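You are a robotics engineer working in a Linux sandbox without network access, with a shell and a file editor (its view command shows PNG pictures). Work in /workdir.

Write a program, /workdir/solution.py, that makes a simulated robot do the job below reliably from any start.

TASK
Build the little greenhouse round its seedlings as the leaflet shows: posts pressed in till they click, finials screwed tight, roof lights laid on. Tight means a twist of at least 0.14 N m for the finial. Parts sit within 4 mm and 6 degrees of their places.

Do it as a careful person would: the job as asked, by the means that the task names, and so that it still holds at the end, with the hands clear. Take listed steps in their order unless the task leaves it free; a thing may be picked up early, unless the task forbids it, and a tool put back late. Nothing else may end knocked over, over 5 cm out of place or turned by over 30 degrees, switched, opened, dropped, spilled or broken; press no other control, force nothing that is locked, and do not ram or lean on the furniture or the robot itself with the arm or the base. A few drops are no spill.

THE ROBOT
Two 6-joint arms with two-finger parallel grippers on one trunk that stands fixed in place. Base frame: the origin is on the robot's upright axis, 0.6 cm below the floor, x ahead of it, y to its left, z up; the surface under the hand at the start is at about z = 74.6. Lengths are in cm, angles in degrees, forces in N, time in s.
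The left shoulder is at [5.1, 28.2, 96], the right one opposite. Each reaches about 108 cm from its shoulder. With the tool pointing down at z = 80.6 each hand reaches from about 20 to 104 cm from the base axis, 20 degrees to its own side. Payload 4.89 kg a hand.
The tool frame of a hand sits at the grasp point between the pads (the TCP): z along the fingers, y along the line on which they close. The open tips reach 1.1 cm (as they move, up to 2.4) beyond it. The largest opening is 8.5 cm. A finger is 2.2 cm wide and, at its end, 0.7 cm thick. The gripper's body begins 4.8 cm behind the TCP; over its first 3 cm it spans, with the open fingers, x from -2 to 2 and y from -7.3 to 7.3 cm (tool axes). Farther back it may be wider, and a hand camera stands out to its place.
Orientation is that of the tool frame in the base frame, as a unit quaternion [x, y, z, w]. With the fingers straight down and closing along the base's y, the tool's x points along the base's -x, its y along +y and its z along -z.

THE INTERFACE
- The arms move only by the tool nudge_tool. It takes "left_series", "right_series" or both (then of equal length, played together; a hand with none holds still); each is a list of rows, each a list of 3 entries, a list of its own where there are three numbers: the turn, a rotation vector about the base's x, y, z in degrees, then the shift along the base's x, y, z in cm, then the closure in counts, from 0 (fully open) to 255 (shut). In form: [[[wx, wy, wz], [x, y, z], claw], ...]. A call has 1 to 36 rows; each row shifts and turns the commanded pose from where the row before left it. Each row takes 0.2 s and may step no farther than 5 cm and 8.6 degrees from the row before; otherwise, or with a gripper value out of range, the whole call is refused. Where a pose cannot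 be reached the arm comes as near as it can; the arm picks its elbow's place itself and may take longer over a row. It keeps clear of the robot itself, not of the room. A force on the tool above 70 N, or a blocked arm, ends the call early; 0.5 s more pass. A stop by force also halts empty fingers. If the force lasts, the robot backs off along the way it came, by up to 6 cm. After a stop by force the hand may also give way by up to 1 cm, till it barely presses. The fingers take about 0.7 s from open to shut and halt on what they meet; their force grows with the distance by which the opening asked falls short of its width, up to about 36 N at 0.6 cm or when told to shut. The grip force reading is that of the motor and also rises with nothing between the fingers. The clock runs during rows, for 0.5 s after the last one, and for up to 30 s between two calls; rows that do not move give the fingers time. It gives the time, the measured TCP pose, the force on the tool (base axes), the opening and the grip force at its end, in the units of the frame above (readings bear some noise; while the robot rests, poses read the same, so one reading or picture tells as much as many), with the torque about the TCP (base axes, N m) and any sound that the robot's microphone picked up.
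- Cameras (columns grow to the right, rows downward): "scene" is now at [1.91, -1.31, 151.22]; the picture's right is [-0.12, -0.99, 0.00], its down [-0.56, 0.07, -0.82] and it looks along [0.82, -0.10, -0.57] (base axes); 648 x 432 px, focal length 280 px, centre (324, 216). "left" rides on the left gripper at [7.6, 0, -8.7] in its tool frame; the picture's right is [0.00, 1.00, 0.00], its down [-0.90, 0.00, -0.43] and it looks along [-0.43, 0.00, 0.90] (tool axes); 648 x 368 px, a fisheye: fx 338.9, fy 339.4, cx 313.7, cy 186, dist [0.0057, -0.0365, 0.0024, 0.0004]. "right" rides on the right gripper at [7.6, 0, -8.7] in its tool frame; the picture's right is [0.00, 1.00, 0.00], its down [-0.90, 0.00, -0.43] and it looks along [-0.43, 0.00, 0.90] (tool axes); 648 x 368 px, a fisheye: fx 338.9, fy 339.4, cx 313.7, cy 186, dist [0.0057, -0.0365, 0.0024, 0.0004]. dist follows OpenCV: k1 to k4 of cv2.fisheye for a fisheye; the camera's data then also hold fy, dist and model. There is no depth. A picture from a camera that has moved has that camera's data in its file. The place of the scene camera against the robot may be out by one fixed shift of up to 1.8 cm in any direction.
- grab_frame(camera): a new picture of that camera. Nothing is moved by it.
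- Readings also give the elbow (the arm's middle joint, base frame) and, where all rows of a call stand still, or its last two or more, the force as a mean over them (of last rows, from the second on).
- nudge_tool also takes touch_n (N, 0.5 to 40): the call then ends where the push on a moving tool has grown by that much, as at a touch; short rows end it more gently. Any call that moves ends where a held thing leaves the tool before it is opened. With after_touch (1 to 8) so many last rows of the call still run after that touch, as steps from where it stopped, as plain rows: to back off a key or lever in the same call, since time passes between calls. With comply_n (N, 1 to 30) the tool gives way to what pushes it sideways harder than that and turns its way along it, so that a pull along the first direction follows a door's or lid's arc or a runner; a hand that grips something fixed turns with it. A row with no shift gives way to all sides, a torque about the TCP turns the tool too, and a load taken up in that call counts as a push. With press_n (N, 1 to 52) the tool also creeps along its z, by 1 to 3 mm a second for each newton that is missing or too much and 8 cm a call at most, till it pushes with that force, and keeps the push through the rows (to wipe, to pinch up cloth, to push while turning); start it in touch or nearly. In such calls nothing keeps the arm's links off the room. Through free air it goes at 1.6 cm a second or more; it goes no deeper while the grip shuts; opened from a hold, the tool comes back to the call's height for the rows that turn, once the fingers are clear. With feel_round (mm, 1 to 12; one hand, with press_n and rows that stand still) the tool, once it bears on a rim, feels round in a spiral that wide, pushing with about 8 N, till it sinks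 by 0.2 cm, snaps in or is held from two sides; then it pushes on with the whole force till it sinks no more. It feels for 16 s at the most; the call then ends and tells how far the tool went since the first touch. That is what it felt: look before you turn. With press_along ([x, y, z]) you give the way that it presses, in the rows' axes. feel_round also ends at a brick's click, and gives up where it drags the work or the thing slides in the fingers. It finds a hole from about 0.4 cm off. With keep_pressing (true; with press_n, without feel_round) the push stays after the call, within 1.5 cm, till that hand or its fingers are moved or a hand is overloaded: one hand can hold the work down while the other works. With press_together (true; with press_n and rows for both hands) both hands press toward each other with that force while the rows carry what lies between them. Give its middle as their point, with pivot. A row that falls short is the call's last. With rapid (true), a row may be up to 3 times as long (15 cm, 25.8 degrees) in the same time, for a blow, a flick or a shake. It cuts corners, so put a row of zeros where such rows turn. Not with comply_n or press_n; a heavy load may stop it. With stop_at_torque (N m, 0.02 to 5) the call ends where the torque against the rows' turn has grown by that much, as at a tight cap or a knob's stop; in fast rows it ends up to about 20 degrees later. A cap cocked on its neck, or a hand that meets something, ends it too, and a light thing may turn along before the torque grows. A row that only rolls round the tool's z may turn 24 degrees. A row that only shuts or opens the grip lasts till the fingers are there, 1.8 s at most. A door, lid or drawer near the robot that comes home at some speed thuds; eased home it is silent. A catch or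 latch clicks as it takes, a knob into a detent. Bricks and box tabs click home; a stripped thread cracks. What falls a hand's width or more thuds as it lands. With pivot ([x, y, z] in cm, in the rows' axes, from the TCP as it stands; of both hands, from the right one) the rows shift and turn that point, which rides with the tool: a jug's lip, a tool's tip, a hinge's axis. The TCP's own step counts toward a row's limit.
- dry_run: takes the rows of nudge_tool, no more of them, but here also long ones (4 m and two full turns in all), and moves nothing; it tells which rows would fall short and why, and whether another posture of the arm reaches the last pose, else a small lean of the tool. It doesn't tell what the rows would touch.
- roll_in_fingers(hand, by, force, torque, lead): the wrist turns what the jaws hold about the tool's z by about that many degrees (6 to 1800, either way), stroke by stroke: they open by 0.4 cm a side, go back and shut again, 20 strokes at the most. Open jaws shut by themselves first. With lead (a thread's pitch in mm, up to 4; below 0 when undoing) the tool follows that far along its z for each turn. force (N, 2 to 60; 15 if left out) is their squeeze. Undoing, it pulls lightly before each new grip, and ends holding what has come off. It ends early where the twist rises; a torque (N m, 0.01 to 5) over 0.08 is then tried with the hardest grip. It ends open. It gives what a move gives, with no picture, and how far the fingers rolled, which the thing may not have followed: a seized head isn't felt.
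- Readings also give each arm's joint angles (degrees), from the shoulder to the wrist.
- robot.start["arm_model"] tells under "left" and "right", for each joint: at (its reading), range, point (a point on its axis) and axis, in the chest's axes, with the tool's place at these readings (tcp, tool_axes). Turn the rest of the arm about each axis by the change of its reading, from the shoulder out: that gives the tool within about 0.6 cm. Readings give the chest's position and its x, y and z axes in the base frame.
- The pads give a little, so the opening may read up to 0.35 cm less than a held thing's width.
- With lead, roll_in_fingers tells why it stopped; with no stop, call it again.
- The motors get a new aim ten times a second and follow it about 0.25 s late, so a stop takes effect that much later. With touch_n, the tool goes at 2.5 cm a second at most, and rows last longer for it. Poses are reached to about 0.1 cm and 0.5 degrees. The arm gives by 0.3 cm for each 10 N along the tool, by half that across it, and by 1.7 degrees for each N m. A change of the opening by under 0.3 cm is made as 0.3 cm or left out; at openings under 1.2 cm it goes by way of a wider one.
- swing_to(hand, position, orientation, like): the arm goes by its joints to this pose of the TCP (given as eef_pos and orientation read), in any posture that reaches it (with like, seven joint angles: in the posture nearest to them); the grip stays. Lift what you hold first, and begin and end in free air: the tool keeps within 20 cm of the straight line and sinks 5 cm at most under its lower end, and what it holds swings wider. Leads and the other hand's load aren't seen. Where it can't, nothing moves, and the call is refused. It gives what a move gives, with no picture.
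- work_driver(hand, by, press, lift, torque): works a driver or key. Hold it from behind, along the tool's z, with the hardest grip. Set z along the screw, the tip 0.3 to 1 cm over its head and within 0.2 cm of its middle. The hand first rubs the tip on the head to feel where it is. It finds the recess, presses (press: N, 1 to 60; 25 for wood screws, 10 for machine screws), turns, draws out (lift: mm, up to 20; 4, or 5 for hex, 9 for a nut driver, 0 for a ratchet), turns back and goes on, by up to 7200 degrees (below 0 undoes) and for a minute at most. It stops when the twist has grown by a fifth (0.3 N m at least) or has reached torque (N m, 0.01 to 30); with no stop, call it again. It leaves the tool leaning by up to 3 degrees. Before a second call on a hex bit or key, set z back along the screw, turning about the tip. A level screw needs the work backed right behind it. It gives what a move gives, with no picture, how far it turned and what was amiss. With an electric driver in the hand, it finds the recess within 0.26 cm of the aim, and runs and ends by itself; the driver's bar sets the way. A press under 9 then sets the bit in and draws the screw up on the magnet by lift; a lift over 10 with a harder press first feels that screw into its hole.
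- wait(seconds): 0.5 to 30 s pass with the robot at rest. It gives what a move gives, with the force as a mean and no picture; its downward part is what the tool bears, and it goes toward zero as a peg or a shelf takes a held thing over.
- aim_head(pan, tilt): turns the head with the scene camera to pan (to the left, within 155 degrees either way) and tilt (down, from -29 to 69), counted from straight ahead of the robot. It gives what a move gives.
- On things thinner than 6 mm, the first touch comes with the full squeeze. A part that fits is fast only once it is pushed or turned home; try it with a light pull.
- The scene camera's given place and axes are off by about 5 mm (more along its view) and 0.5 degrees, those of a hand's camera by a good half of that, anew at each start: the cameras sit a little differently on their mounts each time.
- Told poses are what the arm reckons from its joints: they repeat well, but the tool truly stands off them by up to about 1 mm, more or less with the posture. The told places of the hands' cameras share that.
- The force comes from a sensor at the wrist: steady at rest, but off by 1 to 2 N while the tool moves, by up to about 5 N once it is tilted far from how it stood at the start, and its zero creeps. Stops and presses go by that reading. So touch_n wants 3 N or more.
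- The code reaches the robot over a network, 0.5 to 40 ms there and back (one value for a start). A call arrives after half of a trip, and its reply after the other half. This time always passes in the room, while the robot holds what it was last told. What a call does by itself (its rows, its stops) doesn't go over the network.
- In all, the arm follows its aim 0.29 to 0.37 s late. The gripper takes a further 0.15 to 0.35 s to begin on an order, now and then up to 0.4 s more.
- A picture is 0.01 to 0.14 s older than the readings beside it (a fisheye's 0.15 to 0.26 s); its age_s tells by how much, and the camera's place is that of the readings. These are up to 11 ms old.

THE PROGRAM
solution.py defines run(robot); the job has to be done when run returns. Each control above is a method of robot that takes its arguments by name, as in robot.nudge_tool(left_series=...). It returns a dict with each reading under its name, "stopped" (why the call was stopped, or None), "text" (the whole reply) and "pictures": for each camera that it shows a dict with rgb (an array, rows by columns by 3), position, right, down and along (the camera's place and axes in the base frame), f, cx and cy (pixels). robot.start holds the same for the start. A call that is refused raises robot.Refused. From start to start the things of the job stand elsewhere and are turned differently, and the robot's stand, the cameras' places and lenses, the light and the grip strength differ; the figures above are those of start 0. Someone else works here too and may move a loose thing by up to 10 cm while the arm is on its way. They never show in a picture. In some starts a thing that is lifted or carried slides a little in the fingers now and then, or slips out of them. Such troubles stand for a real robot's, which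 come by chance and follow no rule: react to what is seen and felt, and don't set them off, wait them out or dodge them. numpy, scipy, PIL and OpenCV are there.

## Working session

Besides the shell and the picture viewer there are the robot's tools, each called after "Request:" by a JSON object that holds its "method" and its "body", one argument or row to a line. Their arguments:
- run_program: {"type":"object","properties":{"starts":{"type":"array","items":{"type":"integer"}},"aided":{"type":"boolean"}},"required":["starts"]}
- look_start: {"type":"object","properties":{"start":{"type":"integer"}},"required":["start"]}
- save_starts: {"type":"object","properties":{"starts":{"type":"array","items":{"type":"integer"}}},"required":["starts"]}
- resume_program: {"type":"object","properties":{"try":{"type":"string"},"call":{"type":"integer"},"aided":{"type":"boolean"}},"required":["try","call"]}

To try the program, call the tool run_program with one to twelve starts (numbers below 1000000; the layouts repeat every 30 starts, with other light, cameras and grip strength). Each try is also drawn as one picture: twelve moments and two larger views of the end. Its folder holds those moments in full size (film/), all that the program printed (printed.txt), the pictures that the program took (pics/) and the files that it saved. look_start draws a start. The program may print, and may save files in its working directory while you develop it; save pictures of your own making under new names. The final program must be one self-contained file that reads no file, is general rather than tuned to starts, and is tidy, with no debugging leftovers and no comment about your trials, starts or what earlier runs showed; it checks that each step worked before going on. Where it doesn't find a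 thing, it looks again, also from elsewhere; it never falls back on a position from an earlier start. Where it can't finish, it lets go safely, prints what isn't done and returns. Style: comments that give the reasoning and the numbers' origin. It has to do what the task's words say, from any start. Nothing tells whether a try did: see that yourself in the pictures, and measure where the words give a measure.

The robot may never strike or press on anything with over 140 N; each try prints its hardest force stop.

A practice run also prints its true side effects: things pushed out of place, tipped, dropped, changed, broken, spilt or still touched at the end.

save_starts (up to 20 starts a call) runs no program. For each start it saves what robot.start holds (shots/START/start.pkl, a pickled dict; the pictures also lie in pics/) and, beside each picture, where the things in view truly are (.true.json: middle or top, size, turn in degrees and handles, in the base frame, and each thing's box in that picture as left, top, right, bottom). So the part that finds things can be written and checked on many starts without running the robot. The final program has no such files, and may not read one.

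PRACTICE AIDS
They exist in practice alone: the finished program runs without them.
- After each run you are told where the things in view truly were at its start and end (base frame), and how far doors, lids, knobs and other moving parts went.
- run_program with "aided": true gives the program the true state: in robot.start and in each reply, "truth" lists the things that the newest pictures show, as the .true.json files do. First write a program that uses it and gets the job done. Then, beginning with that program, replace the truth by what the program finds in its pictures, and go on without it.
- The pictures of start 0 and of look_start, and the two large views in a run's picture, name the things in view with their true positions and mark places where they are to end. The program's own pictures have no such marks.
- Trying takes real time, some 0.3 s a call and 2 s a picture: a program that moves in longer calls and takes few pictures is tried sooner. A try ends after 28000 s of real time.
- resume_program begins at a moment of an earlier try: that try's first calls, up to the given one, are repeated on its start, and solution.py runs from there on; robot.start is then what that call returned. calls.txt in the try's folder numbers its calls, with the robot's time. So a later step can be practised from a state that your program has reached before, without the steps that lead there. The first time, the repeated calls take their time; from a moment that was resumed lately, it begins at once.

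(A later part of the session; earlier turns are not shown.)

```bash
cd /workdir && cat src/30_edges.py src/35_fallen.py
```

```text
# ---------------------------------------------------------------- measuring by outlines

TRUST = np.array([0.25, 1, 1], np.float32)      # hue counts for more than brightness
SHADES = np.array(list(COLOURS.values())) * TRUST
# The glossy skirting serves only as a background; solids of later paints are too rough even for that.
VAGUE = PAINTS.index('skirting')


class View:
    """A picture from a hand's fisheye camera."""

    def __init__(self, picture, hand):
        self.hand, self.rgb = hand, np.ascontiguousarray(picture['rgb'])
        axes = np.column_stack([picture['right'], picture['down'], picture['along']])
        self.told = pose(picture['position'], turn_of(axes))
        self.focal = np.array([picture['f'], picture['fy']])
        self.centre = np.array([picture['cx'], picture['cy']])
        self.lens = [*picture['dist'][::-1], 1]
        self.fingers = Thing('fingers', hand.T, shape=fingers_shape(hand.width))
        logs = np.log(cv2.GaussianBlur(self.rgb.astype(np.float32), (0, 0), 0.7) + 12)
        self.image = logs @ np.array([[1 / 3, 1, 0], [1 / 3, -1, 1], [1 / 3, 0, -1]], np.float32) * TRUST
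        # The table top serves as the grey card for exposure and colour cast.
        for _ in range(2):
            tint = (self.image[::4, ::4] - SHADES[0]).reshape(-1, 3)
            tint = tint[(abs(tint) < (0.25, 0.09, 0.09)).all(1)]
            if len(tint) > 500:
                self.image -= np.median(tint, axis=0)

    @property
    def T(self):
        return self.told @ self.hand.mount

    def project(self, points):
        local = apply(inv(self.T), points)
        radius = np.hypot(local[..., 0], local[..., 1]) + 1e-9
        angle = np.minimum(np.arctan2(radius, local[..., 2]), 1.4)
        return local[..., :2] * (angle * np.polyval(self.lens, angle ** 2) / radius)[..., None] * self.focal + self.centre

    def rays(self, pixels):
        offsets = (pixels - self.centre) / self.focal
        radius = norm(offsets, axis=-1, keepdims=True)
        angle = radius / np.polyval(self.lens, (radius / np.polyval(self.lens, radius ** 2)) ** 2)
        return np.concatenate([unit(offsets) * np.sin(angle), np.cos(angle)], -1) @ self.T[:3, :3].T

    def shows(self, pixels, border=4):
        """The lens leaves the picture's corners black beyond about 330 px from its centre."""
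        size = np.array(self.rgb.shape[1::-1])
        return ((pixels > border) & (pixels < size - 1 - border)).all(-1) & (norm(pixels - self.centre, axis=-1) < 320)


class Outline:
    """The visible outline of a thing in a view, and how the picture's colour changes across it."""

    STEP = 0.5      # px between the samples across an edge

    def __init__(self, view, thing, things, reach):
        self.view, self.thing, self.reach = view, thing, reach
        T, edges = thing.T, thing.shape.edges
        sight = edges[:, :3] - apply(inv(T), view.T[:3, 3])
        normals = edges[:, 6:12].reshape(-1, 2, 3)
        facing = -dot(unit(sight)[:, None], normals)
        low, high, sharp = facing.min(1), facing.max(1), dot(normals[:, 0], normals[:, 1]) < 0.7
        away = normals[np.arange(len(edges)), facing.argmin(1)]
        # An outer face seen at a glancing angle mirrors the table, so there the outline is the edge before it.
        outer = (away @ thing.shape.corners.T).max(1) < dot(away, edges[:, :3]) + 0.45
        glancing = outer & sharp & (low >= 0) & (low < 0.25) & (high > 0.5)
        keep = (glancing | (low < 0) & (high > 0.12 * sharp)) & view.shows(view.project(apply(T, edges[:, :3])))
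        edges, sight, glancing = edges[keep], sight[keep], glancing[keep]
        out = unit(np.cross(sight, edges[:, 3:6]))
        out *= np.sign(dot(out, away[keep]))[:, None]
        # One ray grazes the edge, to see if it is hidden; two pass 1.7 px to either side of it.
        rays = np.vstack([unit(unit(sight) + k * out) for k in (1e-4, -0.005, 0.005)]) @ T[:3, :3].T
        depth, paint = (a.reshape(3, -1) for a in cast([view.fingers, *things], view.T[:3, 3], rays))
        paint[2, glancing & (paint[2] == paint[1])] = 0
        step = SHADES[paint[1]] - SHADES[paint[2]]
        keep = ((depth[0] > norm(sight, axis=1) - np.where(paint[0] == 0, 0.6, 0.1)) & (paint[1] == edges[:, 12])
                & (norm(step, axis=1) > 0.12) & (paint[1] < VAGUE) & (paint[2] <= VAGUE))
        self.points, self.paints, step = edges[keep, :3], paint[1:, keep].T, step[keep]
        self.pixels = view.project(apply(T, self.points))
        along = unit(view.project(apply(T, self.points + 0.01 * edges[keep, 3:6])) - self.pixels)
        across = view.project(apply(T, self.points + 0.01 * out[keep])) - self.pixels
        self.across = unit(across - along * dot(across, along)[:, None])
        self.steps = np.arange(-reach, reach + 0.1, self.STEP)
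        self.contrast = np.zeros((len(self.points), len(self.steps)))
        if len(self.points):
            wider = np.arange(-reach - 1, reach + 1.1, self.STEP)
            line = self.pixels[:, None] + self.across[:, None] * wider[:, None]
            colour = sum(cv2.remap(view.image, (line + k * along[:, None]).astype(np.float32), None,
                                   cv2.INTER_LINEAR, borderMode=cv2.BORDER_REPLICATE) for k in (-1, 0, 1)) / 3
            inside = dot(colour, (step / dot(step, step)[:, None])[:, None])
            self.contrast = inside[:, :-4] - inside[:, 4:]      # share of the expected step, over 2 px
        # Every crest of the contrast is a place where the edge may be.
        before, at, after = self.contrast[:, :-2], self.contrast[:, 1:-1], self.contrast[:, 2:]
        crest = (at > before) & (at >= after)
        self.places = self.steps[1:-1] + crest * self.STEP / 2 * (before - after) / np.minimum(before - 2 * at + after, -1e-9)
        self.strength = crest * ramp(at, 0.08, 0.4)

    def offsets(self):
        """How far the modelled outline has moved outward since the picture was sampled, in px."""
        return dot(self.view.project(apply(self.thing.T, self.points)) - self.pixels, self.across)


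def align(pairs, things, place, spread):
    """Fits the parameters of place(x), which are expected within `spread` of 0, so that the outlines of
    the (view, thing) pairs fall on edges."""
    # A last parameter lets the outlines swell by about half a pixel, as blur makes bright things do.
    spread = np.array(spread, float)
    x, random = np.zeros(len(spread) + 1), np.random.default_rng(0)
    prior = np.eye(len(x))
    for reach, tolerances in ((20, (2.5, 1.5, 1)), (4, (1, 0.8, 0.8))):
        place(x[:-1] * spread)
        outlines = [Outline(view, thing, things, reach) for view, thing in pairs]
        places = np.vstack([o.places for o in outlines])
        strength = np.vstack([o.strength for o in outlines])
        if len(places) < 8:
            place(0 * spread)
            return Fit(0 * spread, spread, 0, outlines)
        slopes = np.full((len(places), len(x)), 0.5)
        for k in np.arange(len(spread)):
            place((x + 0.01 * prior[k])[:-1] * spread)
            slopes[:, k] = np.concatenate([o.offsets() for o in outlines]) / 0.01
        # The few points on a short edge may tell as much as the many on a long one.
        leverage = dot(slopes @ inv(slopes.T @ slopes + prior), slopes)
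        leverage /= leverage.sum()
        rows, move, x[-1] = np.arange(len(places)), 0 * x, 0
        if reach > 4:
            # Neighbouring edges are easily mistaken, so first draw many poses and keep the best.
            for scale, blur in ((1, 4), (0.4, 3), (0.15, 2)):
                bell = np.exp(-0.5 * (np.arange(-3 * blur, 3 * blur + 1) / blur) ** 2)
                support = np.exp(ndimage.grey_dilation(np.log(strength + 1e-6), structure=np.log(bell)[None]))
                draws = move + scale * np.vstack([0 * x, random.normal(size=(600, len(x)))])
                columns = np.rint((draws @ slopes.T + reach) / Outline.STEP - 1).astype(int)
                score = support[rows, np.clip(columns, 0, support.shape[1] - 1)] @ leverage
                move = draws[np.argmax(score - 0.004 * dot(draws, draws))]
        for tolerance in np.repeat(tolerances, 2):
            misses = places - (slopes @ move)[:, None]
            weights = strength * np.exp(-0.5 * (misses / tolerance) ** 2)
            best = weights.argmax(1)
            weight = weights[rows, best]
            information = slopes.T @ (slopes * weight[:, None]) + prior
            move = np.linalg.solve(information, slopes.T @ (weight * places[rows, best]) - x)
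        x += move
    place(x[:-1] * spread)
    found = weight > 0.15
    fit = Fit(x[:-1] * spread, np.sqrt(np.diag(inv(information)))[:-1] * spread, leverage @ found, outlines)
    fit.weakest = np.min((found @ slopes ** 2 + 5) / ((slopes ** 2).sum(0) + 5))
    return fit


class Fit:
    def __init__(self, change, doubt, share, outlines):
        self.change, self.doubt, self.share, self.outlines = change, doubt, share, outlines
        self.weakest = 0
        self.count = sum(len(o.points) for o in outlines)


def refit(thing, views, things, spread, about=None):
    """Corrects the pose of a thing, with all that rides on it. `spread` holds three shifts and three
    turns, in the axes of the pose `about` (by default the base's, at the thing's origin)."""
    start = thing.T
    about = pose(start[:3, 3]) if about is None else about
    rest = inv(about) @ start

    def place(x):
        thing.T = about @ pose(x[:3], x[3:]) @ rest

    riders = [t for t in family(thing, things) if t is thing or t.kind != 'pot']     # pots sit loosely
    return align([(view, t) for view in views for t in riders], things, place, spread)



# ---------------------------------------------------------------- finding a part that has fallen

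def skin(shape, count=150):
    """Points spread evenly over a shape, their normals and their paints."""
    random, hits = np.random.default_rng(0), []
    for eye in shape.middle + 100 * unit(random.normal(size=(100, 3))):
        rays = unit(shape.middle + shape.radius * random.uniform(-1, 1, (100, 3)) - eye)
        depth, paint = shape.cast(eye, rays)
        hits += [[*(eye + d * ray), p] for ray, d, p in zip(rays, depth, paint) if d < np.inf]
    points, paints = np.hsplit(random.permutation(hits)[:count], [3])
    return points, shape.planes[abs(points @ shape.planes[:, :3].T + shape.planes[:, 3]).argmin(1), :3], paints[:, 0].astype(int)


def surprise(view, things):
    """For every second pixel: how far off the known things are, and how much better than they each paint
    would explain its colour, from -1 to 1."""
    pixels = np.moveaxis(np.mgrid[:view.rgb.shape[0]:2, :view.rgb.shape[1]:2][::-1], 0, -1)
    depth, known = (a.reshape(pixels.shape[:2])
                    for a in cast([view.fingers, *things], view.T[:3, 3], view.rays(pixels.reshape(-1, 2))))
    misfits = np.minimum(norm(view.image[::2, ::2, None] - SHADES, axis=-1), 0.4)
    gains = np.clip((np.take_along_axis(misfits, known[..., None], -1) - misfits) / 0.15, -1, 1)
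    return depth, gains * (view.shows(pixels) & (known != PAINTS.index('other')))[..., None]


def tumbled_poses(scene, part, views, centre, span):
    """Poses in any attitude, within `span` of `centre`, in which a part would cover what nothing else explains."""
    points, normals, paints = skin(part.shape)
    points, corners = points - part.shape.middle, part.shape.corners - part.shape.middle
    surprises = [surprise(view, scene.others(part)) for view in views]
    random = np.random.default_rng(0)

    def score(middles, turns):
        R = turns.as_matrix()
        middles[:, 2] = np.maximum(middles[:, 2], scene.level - (R[:, 2] @ corners.T).min(1))
        where, facing = middles[:, None] + points @ R.transpose(0, 2, 1), normals @ R.transpose(0, 2, 1)
        total = 0
        for view, (depth, gains) in zip(views, surprises):
            column, row = np.clip(np.rint(view.project(where) / 2), 0, np.array(depth.shape[::-1]) - 1).astype(int).T
            sight = view.T[:3, 3] - where
            area = np.maximum(dot(facing, unit(sight)), 0) * (norm(sight, axis=-1) < depth[row.T, column.T])
            total += (area * gains[row.T, column.T, paints]).mean(1)
        return 4 * total / len(views)       # on average a quarter of a surface faces the eye

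    # Many blind throws first; the best in each 2 cm square then climb to the pose that suits them best.
    count = int(10 * span[0] * span[1]) + 2000
    middles = np.column_stack([centre[:2] + span * random.uniform(-1, 1, (count, 2)),
                               scene.level + random.exponential(2, count)])
    turns = Rotation.random(count, random)
    scores = score(middles, turns)
    order = np.argsort(-scores)
    best = order[:40]
    for reach in np.geomspace(1, 0.05, 24):
        picks = np.repeat(best, 16)
        jolts = reach * random.normal(size=(len(picks), 6)) * (np.arange(len(picks)) % 16 / 15)[:, None]
        middles, turns = middles[picks] + 1.5 * jolts[:, :3], Rotation.from_rotvec(0.7 * jolts[:, 3:]) * turns[picks]
        scores = score(middles, turns)
        best = 16 * np.arange(len(best)) + scores.reshape(-1, 16).argmax(1)
    return [(scores[i], pose(middles[i], turns[i].as_rotvec(degrees=True)) @ pose(-part.shape.middle))
            for i in sorted(best, key=lambda i: -scores[i])]
```

```bash
cd /workdir && cat src/40_search.py src/50_arm.py
```

```text
# ---------------------------------------------------------------- finding things by their colour

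CELL = 0.4
TELLING_PAINT = {'leaflet': 'paper', 'plinth': 'red', 'pot': 'leaf', 'finial': 'brass',
                 'mat': 'green', 'post rack': 'green', 'post': 'green', 'gable': 'green', 'beam': 'green',
                 'pane rack': 'white', 'long pane': 'white', 'short pane': 'white', 'roof light': 'white'}


def likeness(view, paint):
    """For each pixel: how much it looks like the paint, and whether the fingers leave it free."""
    light, red, yellow = np.moveaxis(view.image / TRUST, -1, 0)
    pale = ramp(abs(red), 0.17, 0.11) * ramp(yellow, 0.22, 0.14)
    like = {'table': ramp(red, 0.1, 0.16) * ramp(yellow - red, -0.07, -0.02) * ramp(yellow - red, 0.26, 0.2),
            'red': ramp(red - yellow, 0.02, 0.08) * ramp(red, 0.15, 0.22) * ramp(light, 3.8, 4.1),
            'green': ramp(red, 0.05, -0.1) * ramp(yellow, 0.5, 0.4) * ramp(yellow, 0, 0.06),
            'leaf': ramp(red, 0, -0.15) * ramp(yellow, 0.36, 0.46),
            'brass': ramp(yellow - red, 0.18, 0.3) * ramp(red, -0.05, 0.03),
            'white': pale * ramp(light, 4.85, 5.15),
            'paper': pale * ramp(light, 4.2, 4.5)}[paint]
    free = np.ones(like.shape, np.float32)
    points = view.fingers.shape.edges[:, :3]
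    for side in BOTH:
        pixels = view.project(apply(view.fingers.T, points[side * points[:, 1] > 0]))
        cv2.fillConvexPoly(free, cv2.convexHull(pixels.astype(np.int32)), 0)
    return np.dstack([like * free, free]).astype(np.float32)


def layers(views, paint, xs, ys, heights):
    """For each height, a map of how much the views agree that this paint is there."""
    likes, result = [likeness(view, paint) for view in views], {}
    for z in heights:
        points = np.stack(np.meshgrid(xs, ys, z, indexing='ij'), -1)[:, :, 0]
        total = np.zeros((len(xs), len(ys), 2))
        for view, like in zip(views, likes):
            pixels = view.project(points)
            weight = view.shows(pixels) * (40 / norm(points - view.T[:3, 3], axis=-1)) ** 4
            total += cv2.remap(like, pixels.astype(np.float32), None, cv2.INTER_LINEAR) * weight[..., None]
        result[z] = (total[..., 0] / (total[..., 1] + 1e-3)).astype(np.float32)
    return result


def pattern(things):
    """The paint of things that stand at the origin, and points just inside and just outside it."""
    paint = TELLING_PAINT[things[0].kind]
    size = max(norm(apply(t.T, t.shape.corners)[:, :2], axis=1).max() for t in things) + 2
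    axis = np.arange(-size, size, CELL)
    eye = np.array([0, 0, 2000.0])
    rays = unit(np.stack(np.meshgrid(axis, axis, 0, indexing='ij'), -1).reshape(-1, 3) - eye)
    depth, seen = (a.reshape(len(axis), -1) for a in cast(things, eye, rays))
    inside = seen == PAINTS.index(paint)
    distance, nearest = ndimage.distance_transform_edt(~inside, CELL, return_indices=True)
    points = eye + rays.reshape(len(axis), -1, 3) * depth[tuple(nearest)][..., None]
    unknown = np.isfinite(depth) & (seen == PAINTS.index('other'))
    random = np.random.default_rng(0)
    return paint, [random.permutation(points[mask])[:120] for mask in (
        inside & (ndimage.distance_transform_edt(inside | unknown, CELL) < 1.3),
        (distance > 0.7) & (distance < 1.3) & ~unknown)]


def candidates(views, paint, sets, centre, span, yaws):
    """Where within `span` of `centre` a pattern shows, the best first: (score from 0 to 1, pose)."""
    points = np.vstack(sets)
    weights = np.concatenate([np.full(len(s), sign / len(s), np.float32) for s, sign in zip(sets, (1, -1))])
    heights = centre[2] + np.round(points[:, 2] * 2) / 2
    cells = [np.rint(apply(upright(yaw=yaw), points)[:, :2] / CELL).astype(int) for yaw in yaws]
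    low, high = np.min(cells, (0, 1)), np.max(cells, (0, 1))
    half = np.ceil(np.array(span) / CELL).astype(int)
    xs, ys = (centre[k] + CELL * np.arange(low[k] - half[k], high[k] + half[k] + 1) for k in (0, 1))
    maps = layers(views, paint, xs, ys, set(heights))
    scores = np.zeros((len(yaws), *(2 * half + 1)), np.float32)
    for score, offsets in zip(scores, cells):
        for (i, j), z, weight in zip(offsets - low, heights, weights):
            score += weight * maps[z][i:i + score.shape[0], j:j + score.shape[1]]
    best = scores.max(0)
    peaks = np.argwhere((best == ndimage.maximum_filter(best, 7)) & (best > 0.12))
    return [(best[i, j], upright(*(centre[:2] + CELL * ([i, j] - half)), centre[2], yaws[scores[:, i, j].argmax()]))
            for i, j in sorted(peaks, key=lambda p: -best[tuple(p)])[:30]]


class Scene:
    """What is known to be on the table."""

    def __init__(self):
        self.table = Thing('table')
        self.things = [self.table]

    @property
    def level(self):
        return self.table.T[2, 3]

    def all(self, kind):
        return [t for t in self.things if t.kind == kind]

    def others(self, *things):
        return [t for t in self.things if t not in things and t.parent not in things]

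    def on_table(self, points, margin=0):
        return (apply(inv(self.table.T), points)[..., :2] > margin).all(-1) & (
            apply(inv(self.table.T), points)[..., 0] < 66 - margin)

    def find_table(self, views, level):
        """By its front edge and its right end."""
        sets = [np.array([(d, y, 0) for y in range(2, 112, 2)] + [(x, d, 0) for x in range(2, 50)]) for d in (0.6, -0.6)]
        found = candidates(views, 'table', sets, np.array([60, -70, level]), (22, 35), np.arange(-15, 15, 0.5))
        if not found or found[0][0] < 0.4:
            return False
        self.table.T = found[0][1]
        return True

    def find_bystanders(self, views):
        for kind, middle in (('leaflet', (46, 64, 0)), ('mat', (24, 128, 0))):
            found = candidates(views, *pattern([Thing(kind)]), apply(self.table.T, middle), (15, 30),
                               yaw_of(self.table.T) + np.arange(-20, 21, 2))
            self.things += [Thing(kind, T) for score, T in found[:1] if score > 0.4]

    def calibrate(self, views):
        """Fits how the cameras sit on their mounts, the table's height and all places together."""
        hands = list(dict.fromkeys(view.hand for view in views))
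        loose = [t for t in self.things if not t.parent and t is not self.table]
        table, starts = self.table.T, [t.T for t in loose]
        mounts = [hand.mount for hand in hands]

        def place(x):
            self.table.T = upright(z=x[0]) @ table
            threes = iter(x[1:].reshape(-1, 3))
            for hand, mount in zip(hands, mounts):
                hand.mount = mount @ pose(next(threes), next(threes))
            for thing, start, (dx, dy, yaw) in zip(loose, starts, threes):
                thing.T = start @ upright(dx, dy, x[0], yaw)

        crisp = [t for t in self.things if t.kind not in ('table', 'leaflet', 'mat', 'pot', 'finial')]
        pairs = [(view, t) for view in views for t in [view.fingers, *crisp]]
        return align(pairs, self.things, place, [0.4] + [0.25] * 6 * len(hands) + [0.3, 0.3, 1] * len(loose))

    def follow(self, thing, views, spread, about=None, sags=()):
        """Measures a thing again, and says whether it is still about there. Unless it matches as if it had
        hardly moved, it is also tried lower by the `sags`, and with a wider spread."""
        before, best = thing.T, (0.45, None)
        for sag, scale, penalty in ((0, 1, 0), *[(sag, 1, 0.08) for sag in sags], (0, 4, 0.1)):
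            thing.T = upright(z=-sag) @ before
            fit = refit(thing, views, self.things, scale * np.array(spread), about)
            best = max(best, (fit.share - penalty, thing.T), key=lambda b: b[0])
            if best[0] > 0.78:
                break
        thing.T = before if best[1] is None else best[1]
        return best[1] is not None

    def area(self, thing, within):
        """The middle and half sides of the patch of table round a thing; without a limit, of all of it."""
        if within:
            return np.array([*thing.middle[:2], self.level]), np.array([within, within])
        return apply(self.table.T, (33, 64, 0)), np.array([42, 68])

    def seek(self, thing, views, within=None, height=0):
        """Looks for a thing that stands upright on the table, and says whether it is found."""
        centre, span = self.area(thing, within)
        group, others, before, found = family(thing, self.things), self.others(thing), thing.T, []
        yaws = [0] if thing.kind in ('pot', 'finial') else np.arange(0, 360 if thing.kind == 'pane rack' else 180, 3)
        thing.T = np.eye(4)
        for score, T in candidates(views, *pattern(group), centre, span, yaws):
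            thing.T = T
            foot = apply(T, 0.7 * thing.shape.edges[:, :3] + 0.3 * thing.shape.middle)
            foot[:, 2] = self.level + 0.2
            if len(found) < 5 and self.on_table(T[:3, 3]) and np.mean(gaps(others, foot) < 0) < 0.25:
                fit = refit(thing, views, self.things, (0.3, 0.3, height, 0, 0, 1.5))
                found.append((score * fit.share * (fit.share > 0.45), thing.T))
                log('seek', thing.kind, score, fit.share)
        quality, thing.T = max([(0.15, before)] + found, key=lambda f: f[0])
        return quality > 0.15

    def seek_fallen(self, part, views, within=None):
        """Looks for a part however it lies, and says whether it is found."""
        before, found = part.T, []
        for score, part.T in tumbled_poses(self, part, views, *self.area(part, within))[:12]:
            fit = refit(part, views, self.things, [0.3] * 3 + [25 / part.shape.radius] * 3, pose(part.middle))
            found.append((score * fit.share * (fit.share > 0.45), part.T))
            log('fallen', part.kind, score, fit.share, part.middle, part.T[:3, 2])
        quality, part.T = max([(0.1, before)] + found, key=lambda f: f[0])
        return quality > 0.1

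    def add(self, kind, views, height=0):
        thing = Thing(kind)
        self.things += [thing] + [Thing(part, T, thing) for part, T in RACKS.get(kind, [])]
        if self.seek(thing, views, height=height):
            return thing
        self.things = self.others(thing)


# ---------------------------------------------------------------- the arms

SIDES = {'left': 1, 'right': -1}
FULL_STRETCH = 80.8         # upper arm and forearm together are 81.7 long
DOWN = pose(turn=(0, 180, 0))


def arm_base(side):
    return np.array([6, 42 * side, 96])


def posture(side, T):
    """For tool poses: the distance from shoulder to wrist, the last joint's angle, and the three wrist
    joints' places. The link lengths are those of the robot's arm model."""
    x, z = T[..., :3, 0], T[..., :3, 2]
    third = T[..., :3, 3] - 24.2 * z
    dx, dy = np.moveaxis((third - arm_base(side))[..., :2], -1, 0)
    swing = np.arctan2(dy, dx) + side * np.arcsin(np.minimum(1, 13.4 / np.hypot(dx, dy)))
    aside = np.stack([-np.sin(swing), np.cos(swing), 0 * swing], -1)
    back = unit(np.cross(aside, z))
    second = third + 10 * back
    first = second + 13.4 * side * aside
    roll = np.degrees(np.arctan2(dot(np.cross(back, x), z), dot(back, x)))
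    return norm(first - arm_base(side), axis=-1), roll, np.stack([first, second, third], -2)


def raised(T, height):
    return upright(z=height) @ T


def within_reach(side, T):
    """The pose, drawn toward the shoulder if the arm is too short for it."""
    step = upright(*0.2 * unit((arm_base(side) - T[:3, 3])[:2]))
    for _ in range(300):
        if posture(side, T)[0] <= FULL_STRETCH:
            break
        T = step @ T
    return T


def between(side, start, end, step):
    """Poses along a straight line, no more than a row apart; the last joint keeps off its stop."""
    rolls = posture(side, start)[1], posture(side, end)[1]
    count = max(1, int(np.ceil(norm(end[:3, 3] - start[:3, 3]) / step)), int(abs(rolls[1] - rolls[0]) / 9))
    while True:
        way = [start]
        for share in np.arange(1, count + 1) / count:
            T = start + share * (end - start)
            z = T[:3, 2] = unit(T[:3, 2])
            wrist = posture(side, T)[2]
            x = apply(pose(turn=z * np.interp(share, (0, 1), rolls)), unit(wrist[1] - wrist[2]))
            T[:3, :2] = np.column_stack([x, np.cross(z, x)])
            way.append(T)
        if all(norm(turn_of(b @ inv(a))) < 8.4 for a, b in zip(way, way[1:])):
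            return way[1:]
        count += 1


def gripper_points(shut, opened):
    """Points on the fingers, between two openings, and half a cm outside the rest of the hand."""
    tip, y = tip_reach(shut), opened / 2
    fingers = [(x, b, z) for x in (-1.1, -0.4, 0.4, 1.1) for b, z in (
        (y, tip), (y + 0.8, tip), (y + 1.4, tip - 0.7), (y + 1.5, tip - 2.2))]
    links = [(x, b, z) for x in (-2.2, -0.8, 0.8, 2.2) for b, z in (
        (y + 0.8, tip - 3.7), (y + 2, tip - 3.6), (y + 3.4, tip - 3.8), (y / 2 + 5, -4), (7.2, -6.5))]
    body = [(4.3 * np.cos(a), 4.3 * np.sin(a), z) for a in np.arange(12) * np.pi / 6 for z in (-7.5, -12, -17)]
    camera = itertools.product((-6.5, 6, 8.2, 10.3), (-2.8, -1, 1, 2.8), (-7.4, -12.5))
    return np.array([(x, i * b, z) for x, b, z in fingers + links for i in BOTH] + body + list(camera))


def room_round(things, side, T, points):
    """The least gap between the things and these points of the hand, the wrist or the forearm."""
    stretch, _, wrist = posture(side, T)
    elbow = (arm_base(side) + wrist[0]) / 2 + (0, 0, np.sqrt(max(0, FULL_STRETCH ** 2 - stretch ** 2)) / 2)
    spine = np.linspace([elbow, *wrist[:2]], wrist, 9).reshape(-1, 3)
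    # The links are 3.9 cm in radius, and their caps stand out further.
    return min(gaps(things, apply(T, points)).min(), gaps(things, spine, 9.0).min() - 5.5)


class Trouble(Exception):
    """A step has not worked."""


class GivenUp(Exception):
    """A step has failed too often."""


class Hand:
    def __init__(self, robot, name):
        self.robot, self.name, self.side = robot, name, SIDES[name]
        self.mount = np.eye(4)      # the camera's true pose against its told one
        self.closure, self.sounds = 0, ''
        self.load = None            # what the fingers hold,
        self.grip = None            # its pose in them when last known,
        self.origin = None          # and the pose and parent that it was lifted from
        self.note(robot.start)

    def note(self, reply):
        turn = Rotation.from_quat(reply[self.name + '_orientation']).as_rotvec(degrees=True)
        self.T = pose(reply[self.name + '_eef_pos'], turn)
        self.width = reply[self.name + '_width']
        self.sounds += str(reply.get('heard', ''))

    def order(self, control, **arguments):
        try:
            reply = getattr(self.robot, control)(**arguments)
        except self.robot.Refused as refusal:
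            raise Trouble(f'the robot refuses: {refusal}') from None
        self.note(reply)
        return reply

    @property
    def empty(self):
        return self.width < 0.2     # half the thinnest part

    def play(self, way, **options):
        """Runs through the poses, a row each; returns why it stopped early, if so. The rows start from
        the measured pose, so every move also makes good what the one before missed."""
        rows = [[turn_of(b @ inv(a)).tolist(), (b - a)[:3, 3].tolist(), self.closure]
                for a, b in zip([self.T, *way], way)]
        for first in range(0, len(rows), 36):
            stopped = self.order('nudge_tool', **{self.name + '_series': rows[first:first + 36]}, **options)['stopped']
            if self.load and (self.empty or 'left the tool' in str(stopped)):
                raise Trouble(f'the {self.load.kind} has slipped out')
            if stopped:
                return stopped

    def move(self, *stations, step=3.5):
        """A move through free air, with a last row to come to rest in."""
        way = [T for a, b in zip([self.T, *stations], stations) for T in between(self.side, a, b, step)]
        stopped = self.play(way + way[-1:])
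        if stopped:
            raise Trouble(stopped)

    def feel(self, goal, step=0.15, force=4):
        """A slow move that ends at a touch; says whether it touched."""
        return bool(self.play(between(self.side, self.T, goal, step), touch_n=force))

    def settle(self, goal, points=((0, 0, 0),), within=0.06):
        """Corrects until these points, in the tool's frame, are where the goal has them."""
        for _ in range(4):
            if norm((apply(goal, points) - apply(self.T, points)) * (1, 1, 0.4), axis=1).max() < within:
                break
            self.play(between(self.side, self.T, goal, 2))

    def ask_for(self, width):
        """Sets the opening that the fingers take up during the next move."""
        self.closure = int(np.clip(round(255 * (1 - width / 8.5)), 0, 255))

    def open_to(self, width):
        self.ask_for(width)
        self.play([self.T])

    def look(self):
        return View(self.robot.grab_frame(camera=self.name)['pictures'][self.name], self)
```

```bash
cd /workdir && cat src/60_plan.py
```

```text
# ---------------------------------------------------------------- planning

class Grasp:
    """The tool's pose against a part, the part's width there, and whether it can be fitted when so held."""

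    def __init__(self, T, width, tilt, builds):
        self.T, self.width, self.tilt, self.builds = T, width, tilt, builds


def pinches(low, bite, spots, tilts=(0, 10, 20, 30), rest=np.eye(4), builds=True):
    """Grasps from above, for a part that has the pose `rest` on the table.

    low:   the height that the finger tips go down to.
    bite:  how far above the tips it is pinched.
    spots: where it can be pinched: x, y, the side that the camera is on, and its width there.
    tilts: how far the hand may lean toward that side.
    """
    grasps = []
    for (x, y, yaw, width), tilt in itertools.product(spots, tilts):
        T, tip = upright(x, y, 0, yaw + 180) @ pose(turn=(0, -tilt, 0)) @ DOWN, tip_reach(width)
        # As the hand leans, a shallow pinch moves toward the pads' lower corner.
        T[:2, 3] -= T[:2, :3] @ (max(0, 1.1 - bite) * np.clip(tilt / 30, -1, 1), 0, tip - bite)
        T[2, 3] = low + abs(T[2, :3]) @ (1.1, 0, tip)
        grasps.append(Grasp(inv(rest) @ T, width, tilt, builds))
    return grasps


class Handling:
    """How a kind of part is held.

    folds: how many turns about its upright leave it looking the same.
    entry: how far it slides down into its place.
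    """

    def __init__(self, folds, entry, grasps):
        self.entry, self.grasps, self.rests = entry, grasps, []
        self.turns = np.array([upright(yaw=360 * k / folds) for k in range(folds)])

    def lying(self, rest, low, bite, width, builds):
        """Adds how it lies when toppled, top toward -x. The hand leans that way to take it, and the
        other way to stand it up; held from straight above it can only be turned round."""
        self.rests = [upright(yaw=yaw) @ rest for yaw in range(0, 360, 45)]
        self.grasps += (pinches(low, bite, [(0, 0, 0, width)], (-40, -50), rest, builds)
                        + pinches(low, bite, [(0, 0, yaw, width) for yaw in (0, 180)], (0, 25), rest, False))
        return self


# Long parts are pinched off their middle, so that the camera, 7.7 cm to the side, sees one end go in.
FAR = (0, 10, 20, 30, 40, 50)           # leaning brings the wrist nearer
ENDWAYS = (0, -10, -18, -25, 10)        # leaning further the other way would hide that end
HANDLING = {
    'plinth': Handling(2, 0, pinches(1.5, 0.5, [(6, 0, yaw, 2) for yaw in (0, 180)] + [
        (9.6, y, yaw, 3.6) for y in (-2.8, 2.8) for yaw in (90, 270)], (0, 10, 20))),
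    'pot': Handling(24, 1.2, pinches(2.2, 1.2, [(0, 0, 0, 4.22)], FAR)).lying(
        pose((3.45, 0, 1.47), (0, -79, 0)), 0.7, 1.1, 4.22, True),
    'post': Handling(4, 1.2, pinches(7, 1.5, [(0, 0, 0, 1.8)])).lying(
        pose((8, 0, 0.9), (0, -90, 0)), 0.2, 0.6, 1.8, True),
    'long pane': Handling(2, 10, pinches(7, 1.5, [(5.75, 0, 0, 0.4)], ENDWAYS)),
    'short pane': Handling(2, 10, pinches(7, 1.5, [(2.25, 0, 0, 0.4)], ENDWAYS)),
    'gable': Handling(2, 0.8, pinches(1.4, 1.4, [(1.5, 0, 0, 1.8)])).lying(
        pose((6.35, 0, 0.9), (0, -90, 0)) @ upright(yaw=90), 0.2, 0.6, 0.6, False),     # by its stud
    'beam': Handling(2, 1.9, pinches(0.15, 0.4, [(3.2, 0, 0, 2.4)])),
    # A finial is screwed about the tool's axis, so that has to be its own.
    'finial': Handling(24, 0.9, pinches(0.15, 0.45, [(0, 0, 0, 2.2)], FAR[:1])
                       + pinches(0.15, 0.45, [(0, 0, 0, 2.2)], FAR[1:], builds=False)).lying(
        pose((0.5, 0, 1.08), (0, -90, 0)), 0.3, 0.6, 2.2, False),
    'roof light': Handling(2, 1.2, pinches(1.38, 0.65, [(0, 0, yaw, 1.47) for yaw in range(0, 180, 30)], FAR)),
}
SLOPE = pose((0, 4.38, EAVES + 2.86), (-30, 0, 0)) @ upright(z=-0.6)
# The leaflet's steps: the kind of part, and its places on the plinth.
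STEPS = {
    'pot': [upright(x, y, DECK - 1.2) for x, y in SEATS],
    'post': [upright(x, y, DECK) for x, y in SOCKETS],
    'long pane': [upright(0, 6.3 * i, DECK) for i in BOTH],
    'short pane': [upright(9.8 * i, 0, DECK, 90) for i in BOTH],
    'gable': [upright(9.8 * i, 0, EAVES, 90) for i in BOTH],
    'beam': [upright(0, 0, RIDGE)],
    'finial': [upright(9.8 * i, 0, RIDGE + 1) for i in BOTH],
    'roof light': [SLOPE, upright(yaw=180) @ SLOPE],
}
APPROACH = 4.5      # from this far above a grasp the open fingers are clear of any part


def efforts(scene, kind, poses, building=False, spare=0.2):
    """How awkward it is to hold a part at each of these poses, by pose, arm, grasp and turn of the
    part; inf where the arm is too short, or would meet the wall."""
    handling = HANDLING[kind]
    poses = np.asarray(poses)[:, None] @ handling.turns
    result = np.full((len(poses), 2, len(handling.grasps), len(handling.turns)), np.inf, np.float32)
    for g, grasp in enumerate(handling.grasps):
        if building and not grasp.builds:
            continue
        T = raised(poses @ grasp.T, max(APPROACH, handling.entry + 2) if building else APPROACH)
        tilt = np.degrees(np.arccos(np.clip(-T[..., 2, 2], -1, 1)))
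        for a, side in enumerate(SIDES.values()):
            stretch, roll, wrist = posture(side, T)
            cost = (tilt / 25) ** 2 + abs(grasp.tilt) / 40 + abs(roll) / 300 + 1.5 * ramp(stretch, 76, 80) ** 2
            cost[(stretch > FULL_STRETCH - spare) | (abs(roll) > 160) | (tilt > 51)
                 | (apply(inv(scene.table.T), wrist)[..., 1].min(-1) < 6)] = np.inf
            result[:, a, g] = cost
    return result


def crowding(things, side, place, grasp, slack):
    """The cost of having little room round the hand; inf if it would touch."""
    table, *rest = things
    T, points = place @ grasp.T, gripper_points(grasp.width, grasp.width + 2 * slack)
    gap = room_round(rest, side, T, points)
    return np.inf if gap < 0.12 or room_round([table], side, T, points) < 0.1 else 3 * ramp(gap, 1.2, 0) ** 2


def cheapest(costs, extra, most=400):
    """The index with the least cost + extra(index), and that sum. Extras are dear, so few are asked for."""
    best = None, np.inf
    for flat in np.argsort(costs, axis=None)[:most]:
        index = np.unravel_index(flat, np.shape(costs))
        if costs[index] >= best[1]:
            break
        best = min(best, (index, costs[index] + extra(*index)), key=lambda b: b[1])
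    return best


class Carry:
    """The best arm and grasp to bring a part from one pose to another; cost is inf if there is none.
    A slide keeps the part's ends as they are, where a carry may swap them."""

    def __init__(self, scene, part, start, end, building=False, slide=False, busy=None):
        handling, things = HANDLING[part.kind], scene.others(part)
        costs = [efforts(scene, part.kind, [start])[0], efforts(scene, part.kind, [end], building)[0]]
        if slide:
            costs = [sum(costs) / 2] * 2
        chosen = {}

        def extra(a, g):
            def room(T, slack):
                return crowding(things, list(SIDES.values())[a], T, handling.grasps[g], slack)

            take = cheapest(costs[0][a, g], lambda t: room(start @ handling.turns[t], 0.7))
            put = take if slide else cheapest(costs[1][a, g], lambda t: room(end @ handling.turns[t], 0.5))
            chosen[a, g] = take[0], put[0]
            return take[1] + put[1] - least[a, g]

        least = costs[0].min(-1) + costs[1].min(-1)
        # Changing arms takes time, and what has been tried already may fail in the same way again.
        dislike = [[0.7 * (name != busy) + part.tried.count((a, g)) for g in range(len(handling.grasps))]
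                   for a, name in enumerate(SIDES)]
        self.choice, self.cost = cheapest(least + dislike, extra)
        if self.choice:
            self.arm, self.grasp = list(SIDES)[self.choice[0]], handling.grasps[self.choice[1]]
            self.take_turn, self.put_turn = (handling.turns[t] for t in chosen[self.choice])


def footprint(scene, things, move=np.eye(4)):
    """Points round the things, just above the table, after this move."""
    points = np.vstack([apply(move @ t.T, t.shape.rim) for t in things])
    points[:, 2] = scene.level + 0.1
    return points


def in_the_way(scene, thing, goal):
    """What a thing would meet if it slid to the goal, or leave without room for the fingers, and the
    points that it sweeps."""
    start, turn = thing.T, yaw_of(inv(thing.T) @ goal)
    moves = [pose(share * (goal - start)[:3, 3]) @ start @ upright(yaw=share * turn) @ inv(start)
             for share in np.linspace(0, 1, 9)]
    swept = [footprint(scene, family(thing, scene.things), move) for move in moves]
    met = []
    for other in scene.others(thing, scene.table):
        before, least, after = (sideways_gap(other, points) for points in (swept[0], np.vstack(swept), swept[-1]))
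        loose = other.kind in STEPS and not other.parent
        if least < min(1, before - 0.05) or loose and after < min(3.2, before - 0.05):
            met.append(other)
    return met, np.vstack(swept)


def sideways_gap(thing, points):
    """The least distance, seen from above, between a thing and the points."""
    hull = ConvexHull(apply(thing.T, thing.shape.corners)[:, :2], qhull_options='QJ').equations
    return (points[:, :2] @ hull[:, :2].T + hull[:, 2]).max(1).min()


def spare_place(scene, part, goals, avoid):
    """A free place on the table, off the points to avoid, that a part can be brought to and from
    which it can go on to one of its goals."""
    handling, racked = HANDLING[part.kind], part.kind == 'post' or 'pane' in part.kind
    standing = [upright(yaw=yaw) for yaw in range(0, 360 // len(handling.turns), 30)]
    spots = np.array([scene.table.T @ upright(x, y) @ rest for x in np.arange(4, 42, 2) for y in np.arange(10, 116, 2)
                      for rest in standing * (not racked) + handling.rests * bool(racked or part.toppled)])
    if not len(spots):
        return None
    others = scene.others(part, scene.table)

    def room(T):
        stand_in = Thing(part.kind, T)
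        foot = footprint(scene, [stand_in])
        near = [t for t in others if norm((t.middle - stand_in.middle)[:2]) < t.shape.radius + part.shape.radius + 4]
        gap = min([sideways_gap(stand_in, avoid)] + [sideways_gap(t, foot) for t in near])
        return np.inf if gap < 2.5 else 2 * ramp(gap, 5, 2.5)

    spots = spots[[scene.on_table(apply(T, part.shape.corners), 2.5).all() and norm((T - part.T)[:2, 3]) > 1 for T in spots]]
    there = efforts(scene, part.kind, spots).min(-1)
    now = efforts(scene, part.kind, [part.T]).min(-1)
    later = efforts(scene, part.kind, goals, building=True).min((0, -1))
    costs = (now + there).min((1, 2)) + (there + later).min((1, 2)) + norm(spots[:, :2, 3] - part.T[:2, 3], axis=1) / 30

    def extra(i):
        cost = room(spots[i])
        return cost if cost == np.inf else cost + Carry(scene, part, part.T, spots[i]).cost - (now[0] + there[i]).min()

    index, _ = cheapest(costs, extra, 4000)
    return index and spots[index]


def shifts(T, xs, ys, yaws):
    """Poses round this one, and the cost of moving a thing so far."""
    grid = np.array(list(itertools.product(xs, ys, yaws)))
    poses = np.array([upright(x, y) @ T @ upright(yaw=yaw) for x, y, yaw in grid])
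    return poses, norm(grid[:, :2], axis=1) / 3 + abs(grid[:, 2]) / 20 + 2 * grid.any(1)


def best_shift(scene, thing, handle, poses, costs, serves=lambda: True):
    """The best of these poses that a thing can be slid to by its handle, once loose parts are cleared."""
    def extra(i):
        start, cost = thing.T, 0
        if not np.allclose(poses[i], start):
            met, swept = in_the_way(scene, thing, poses[i])
            if not scene.on_table(swept, 1.5).all() or any(t.parent or t.kind not in STEPS for t in met):
                return np.inf
            cost = 4 * len(met) + Carry(scene, handle, handle.T, poses[i] @ inv(start) @ handle.T, slide=True).cost / 3
        thing.T = poses[i]
        good = cost < np.inf and serves()
        thing.T = start
        return cost if good else np.inf

    index, _ = cheapest(costs, extra, 3000)
    return index and poses[index]


def building_site(scene, plinth):
    """Where the plinth has to stand for the arms to reach every place on it, with a little to spare."""
    sites, costs = shifts(plinth.T, range(-26, 4, 2), range(-10, 26, 2), range(-75, 91, 15))
    for kind, places in STEPS.items():
        parts = [t.T for t in scene.all(kind)]
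        take = efforts(scene, kind, parts, spare=0.8).min(-1)
        if kind == 'long pane':
            if not np.isfinite(take).any((1, 2)).all():
                # Their rack will be turned toward the left arm, and sweeps a circle as it goes.
                rack = inv(sites) @ scene.all('pane rack')[0].T[:, 3]
                costs = costs + 8 * (norm(np.maximum(abs(rack[:, :2]) - (11.8, 8.3), 0), axis=1) < 12.8)
            take = np.array([[0], [200]])
        elif kind in ('post', 'short pane'):
            take = np.minimum(take, 200).mean(0)
        else:
            take = np.minimum(take, 4).mean(0)  # these can be stood on the table to change hands
        for place in places[:1] if kind == 'pot' else places:
            put = efforts(scene, kind, sites @ place, building=True, spare=1.1).min(-1)
            costs = costs + (take + put).min((1, 2)) / 2
    return best_shift(scene, plinth, plinth, sites, costs)


def rack_site(scene, handle, home, panes, places, last):
    """Where the pane rack has to be slid, by the pane that serves as its handle, for one of the panes to
    get to the first of the places. Before the last pane leaves it, it has to be back about at `home`."""
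    rack, kind = handle.parent, panes[0].kind
    sites, costs = shifts(home, range(-8, 5), (-6, -4, -2, -1, 0, 1, 2), range(-80, 81, 10))
    sites, costs = np.array([rack.T, *sites]), np.array([-1, *costs])
    off = inv(home) @ sites
    costs[(norm(off[:, :2, 3], axis=1) > 3.2) | (off[:, 0, 0] < np.cos(np.radians(21)))] += np.inf if last else 3
    takes = [efforts(scene, kind, sites @ pane.local, spare=1.1).min(-1) for pane in panes]
    for take, pane in zip(takes, panes):
        take[0] = efforts(scene, kind, [pane.T]).min(-1)    # where it stands, nothing needs to be spared
    puts = efforts(scene, kind, places, building=True).min(-1)
    jobs = np.array([[(take + put).min((1, 2)) for take in takes] for put in puts])
    costs += np.where(jobs[0].min(0) < np.inf, np.minimum(jobs, 25).mean((0, 1)), np.inf)
    return best_shift(scene, rack, handle, sites, costs, lambda: any(
        Carry(scene, pane, pane.T, places[0], building=True).cost < np.inf for pane in panes))
```

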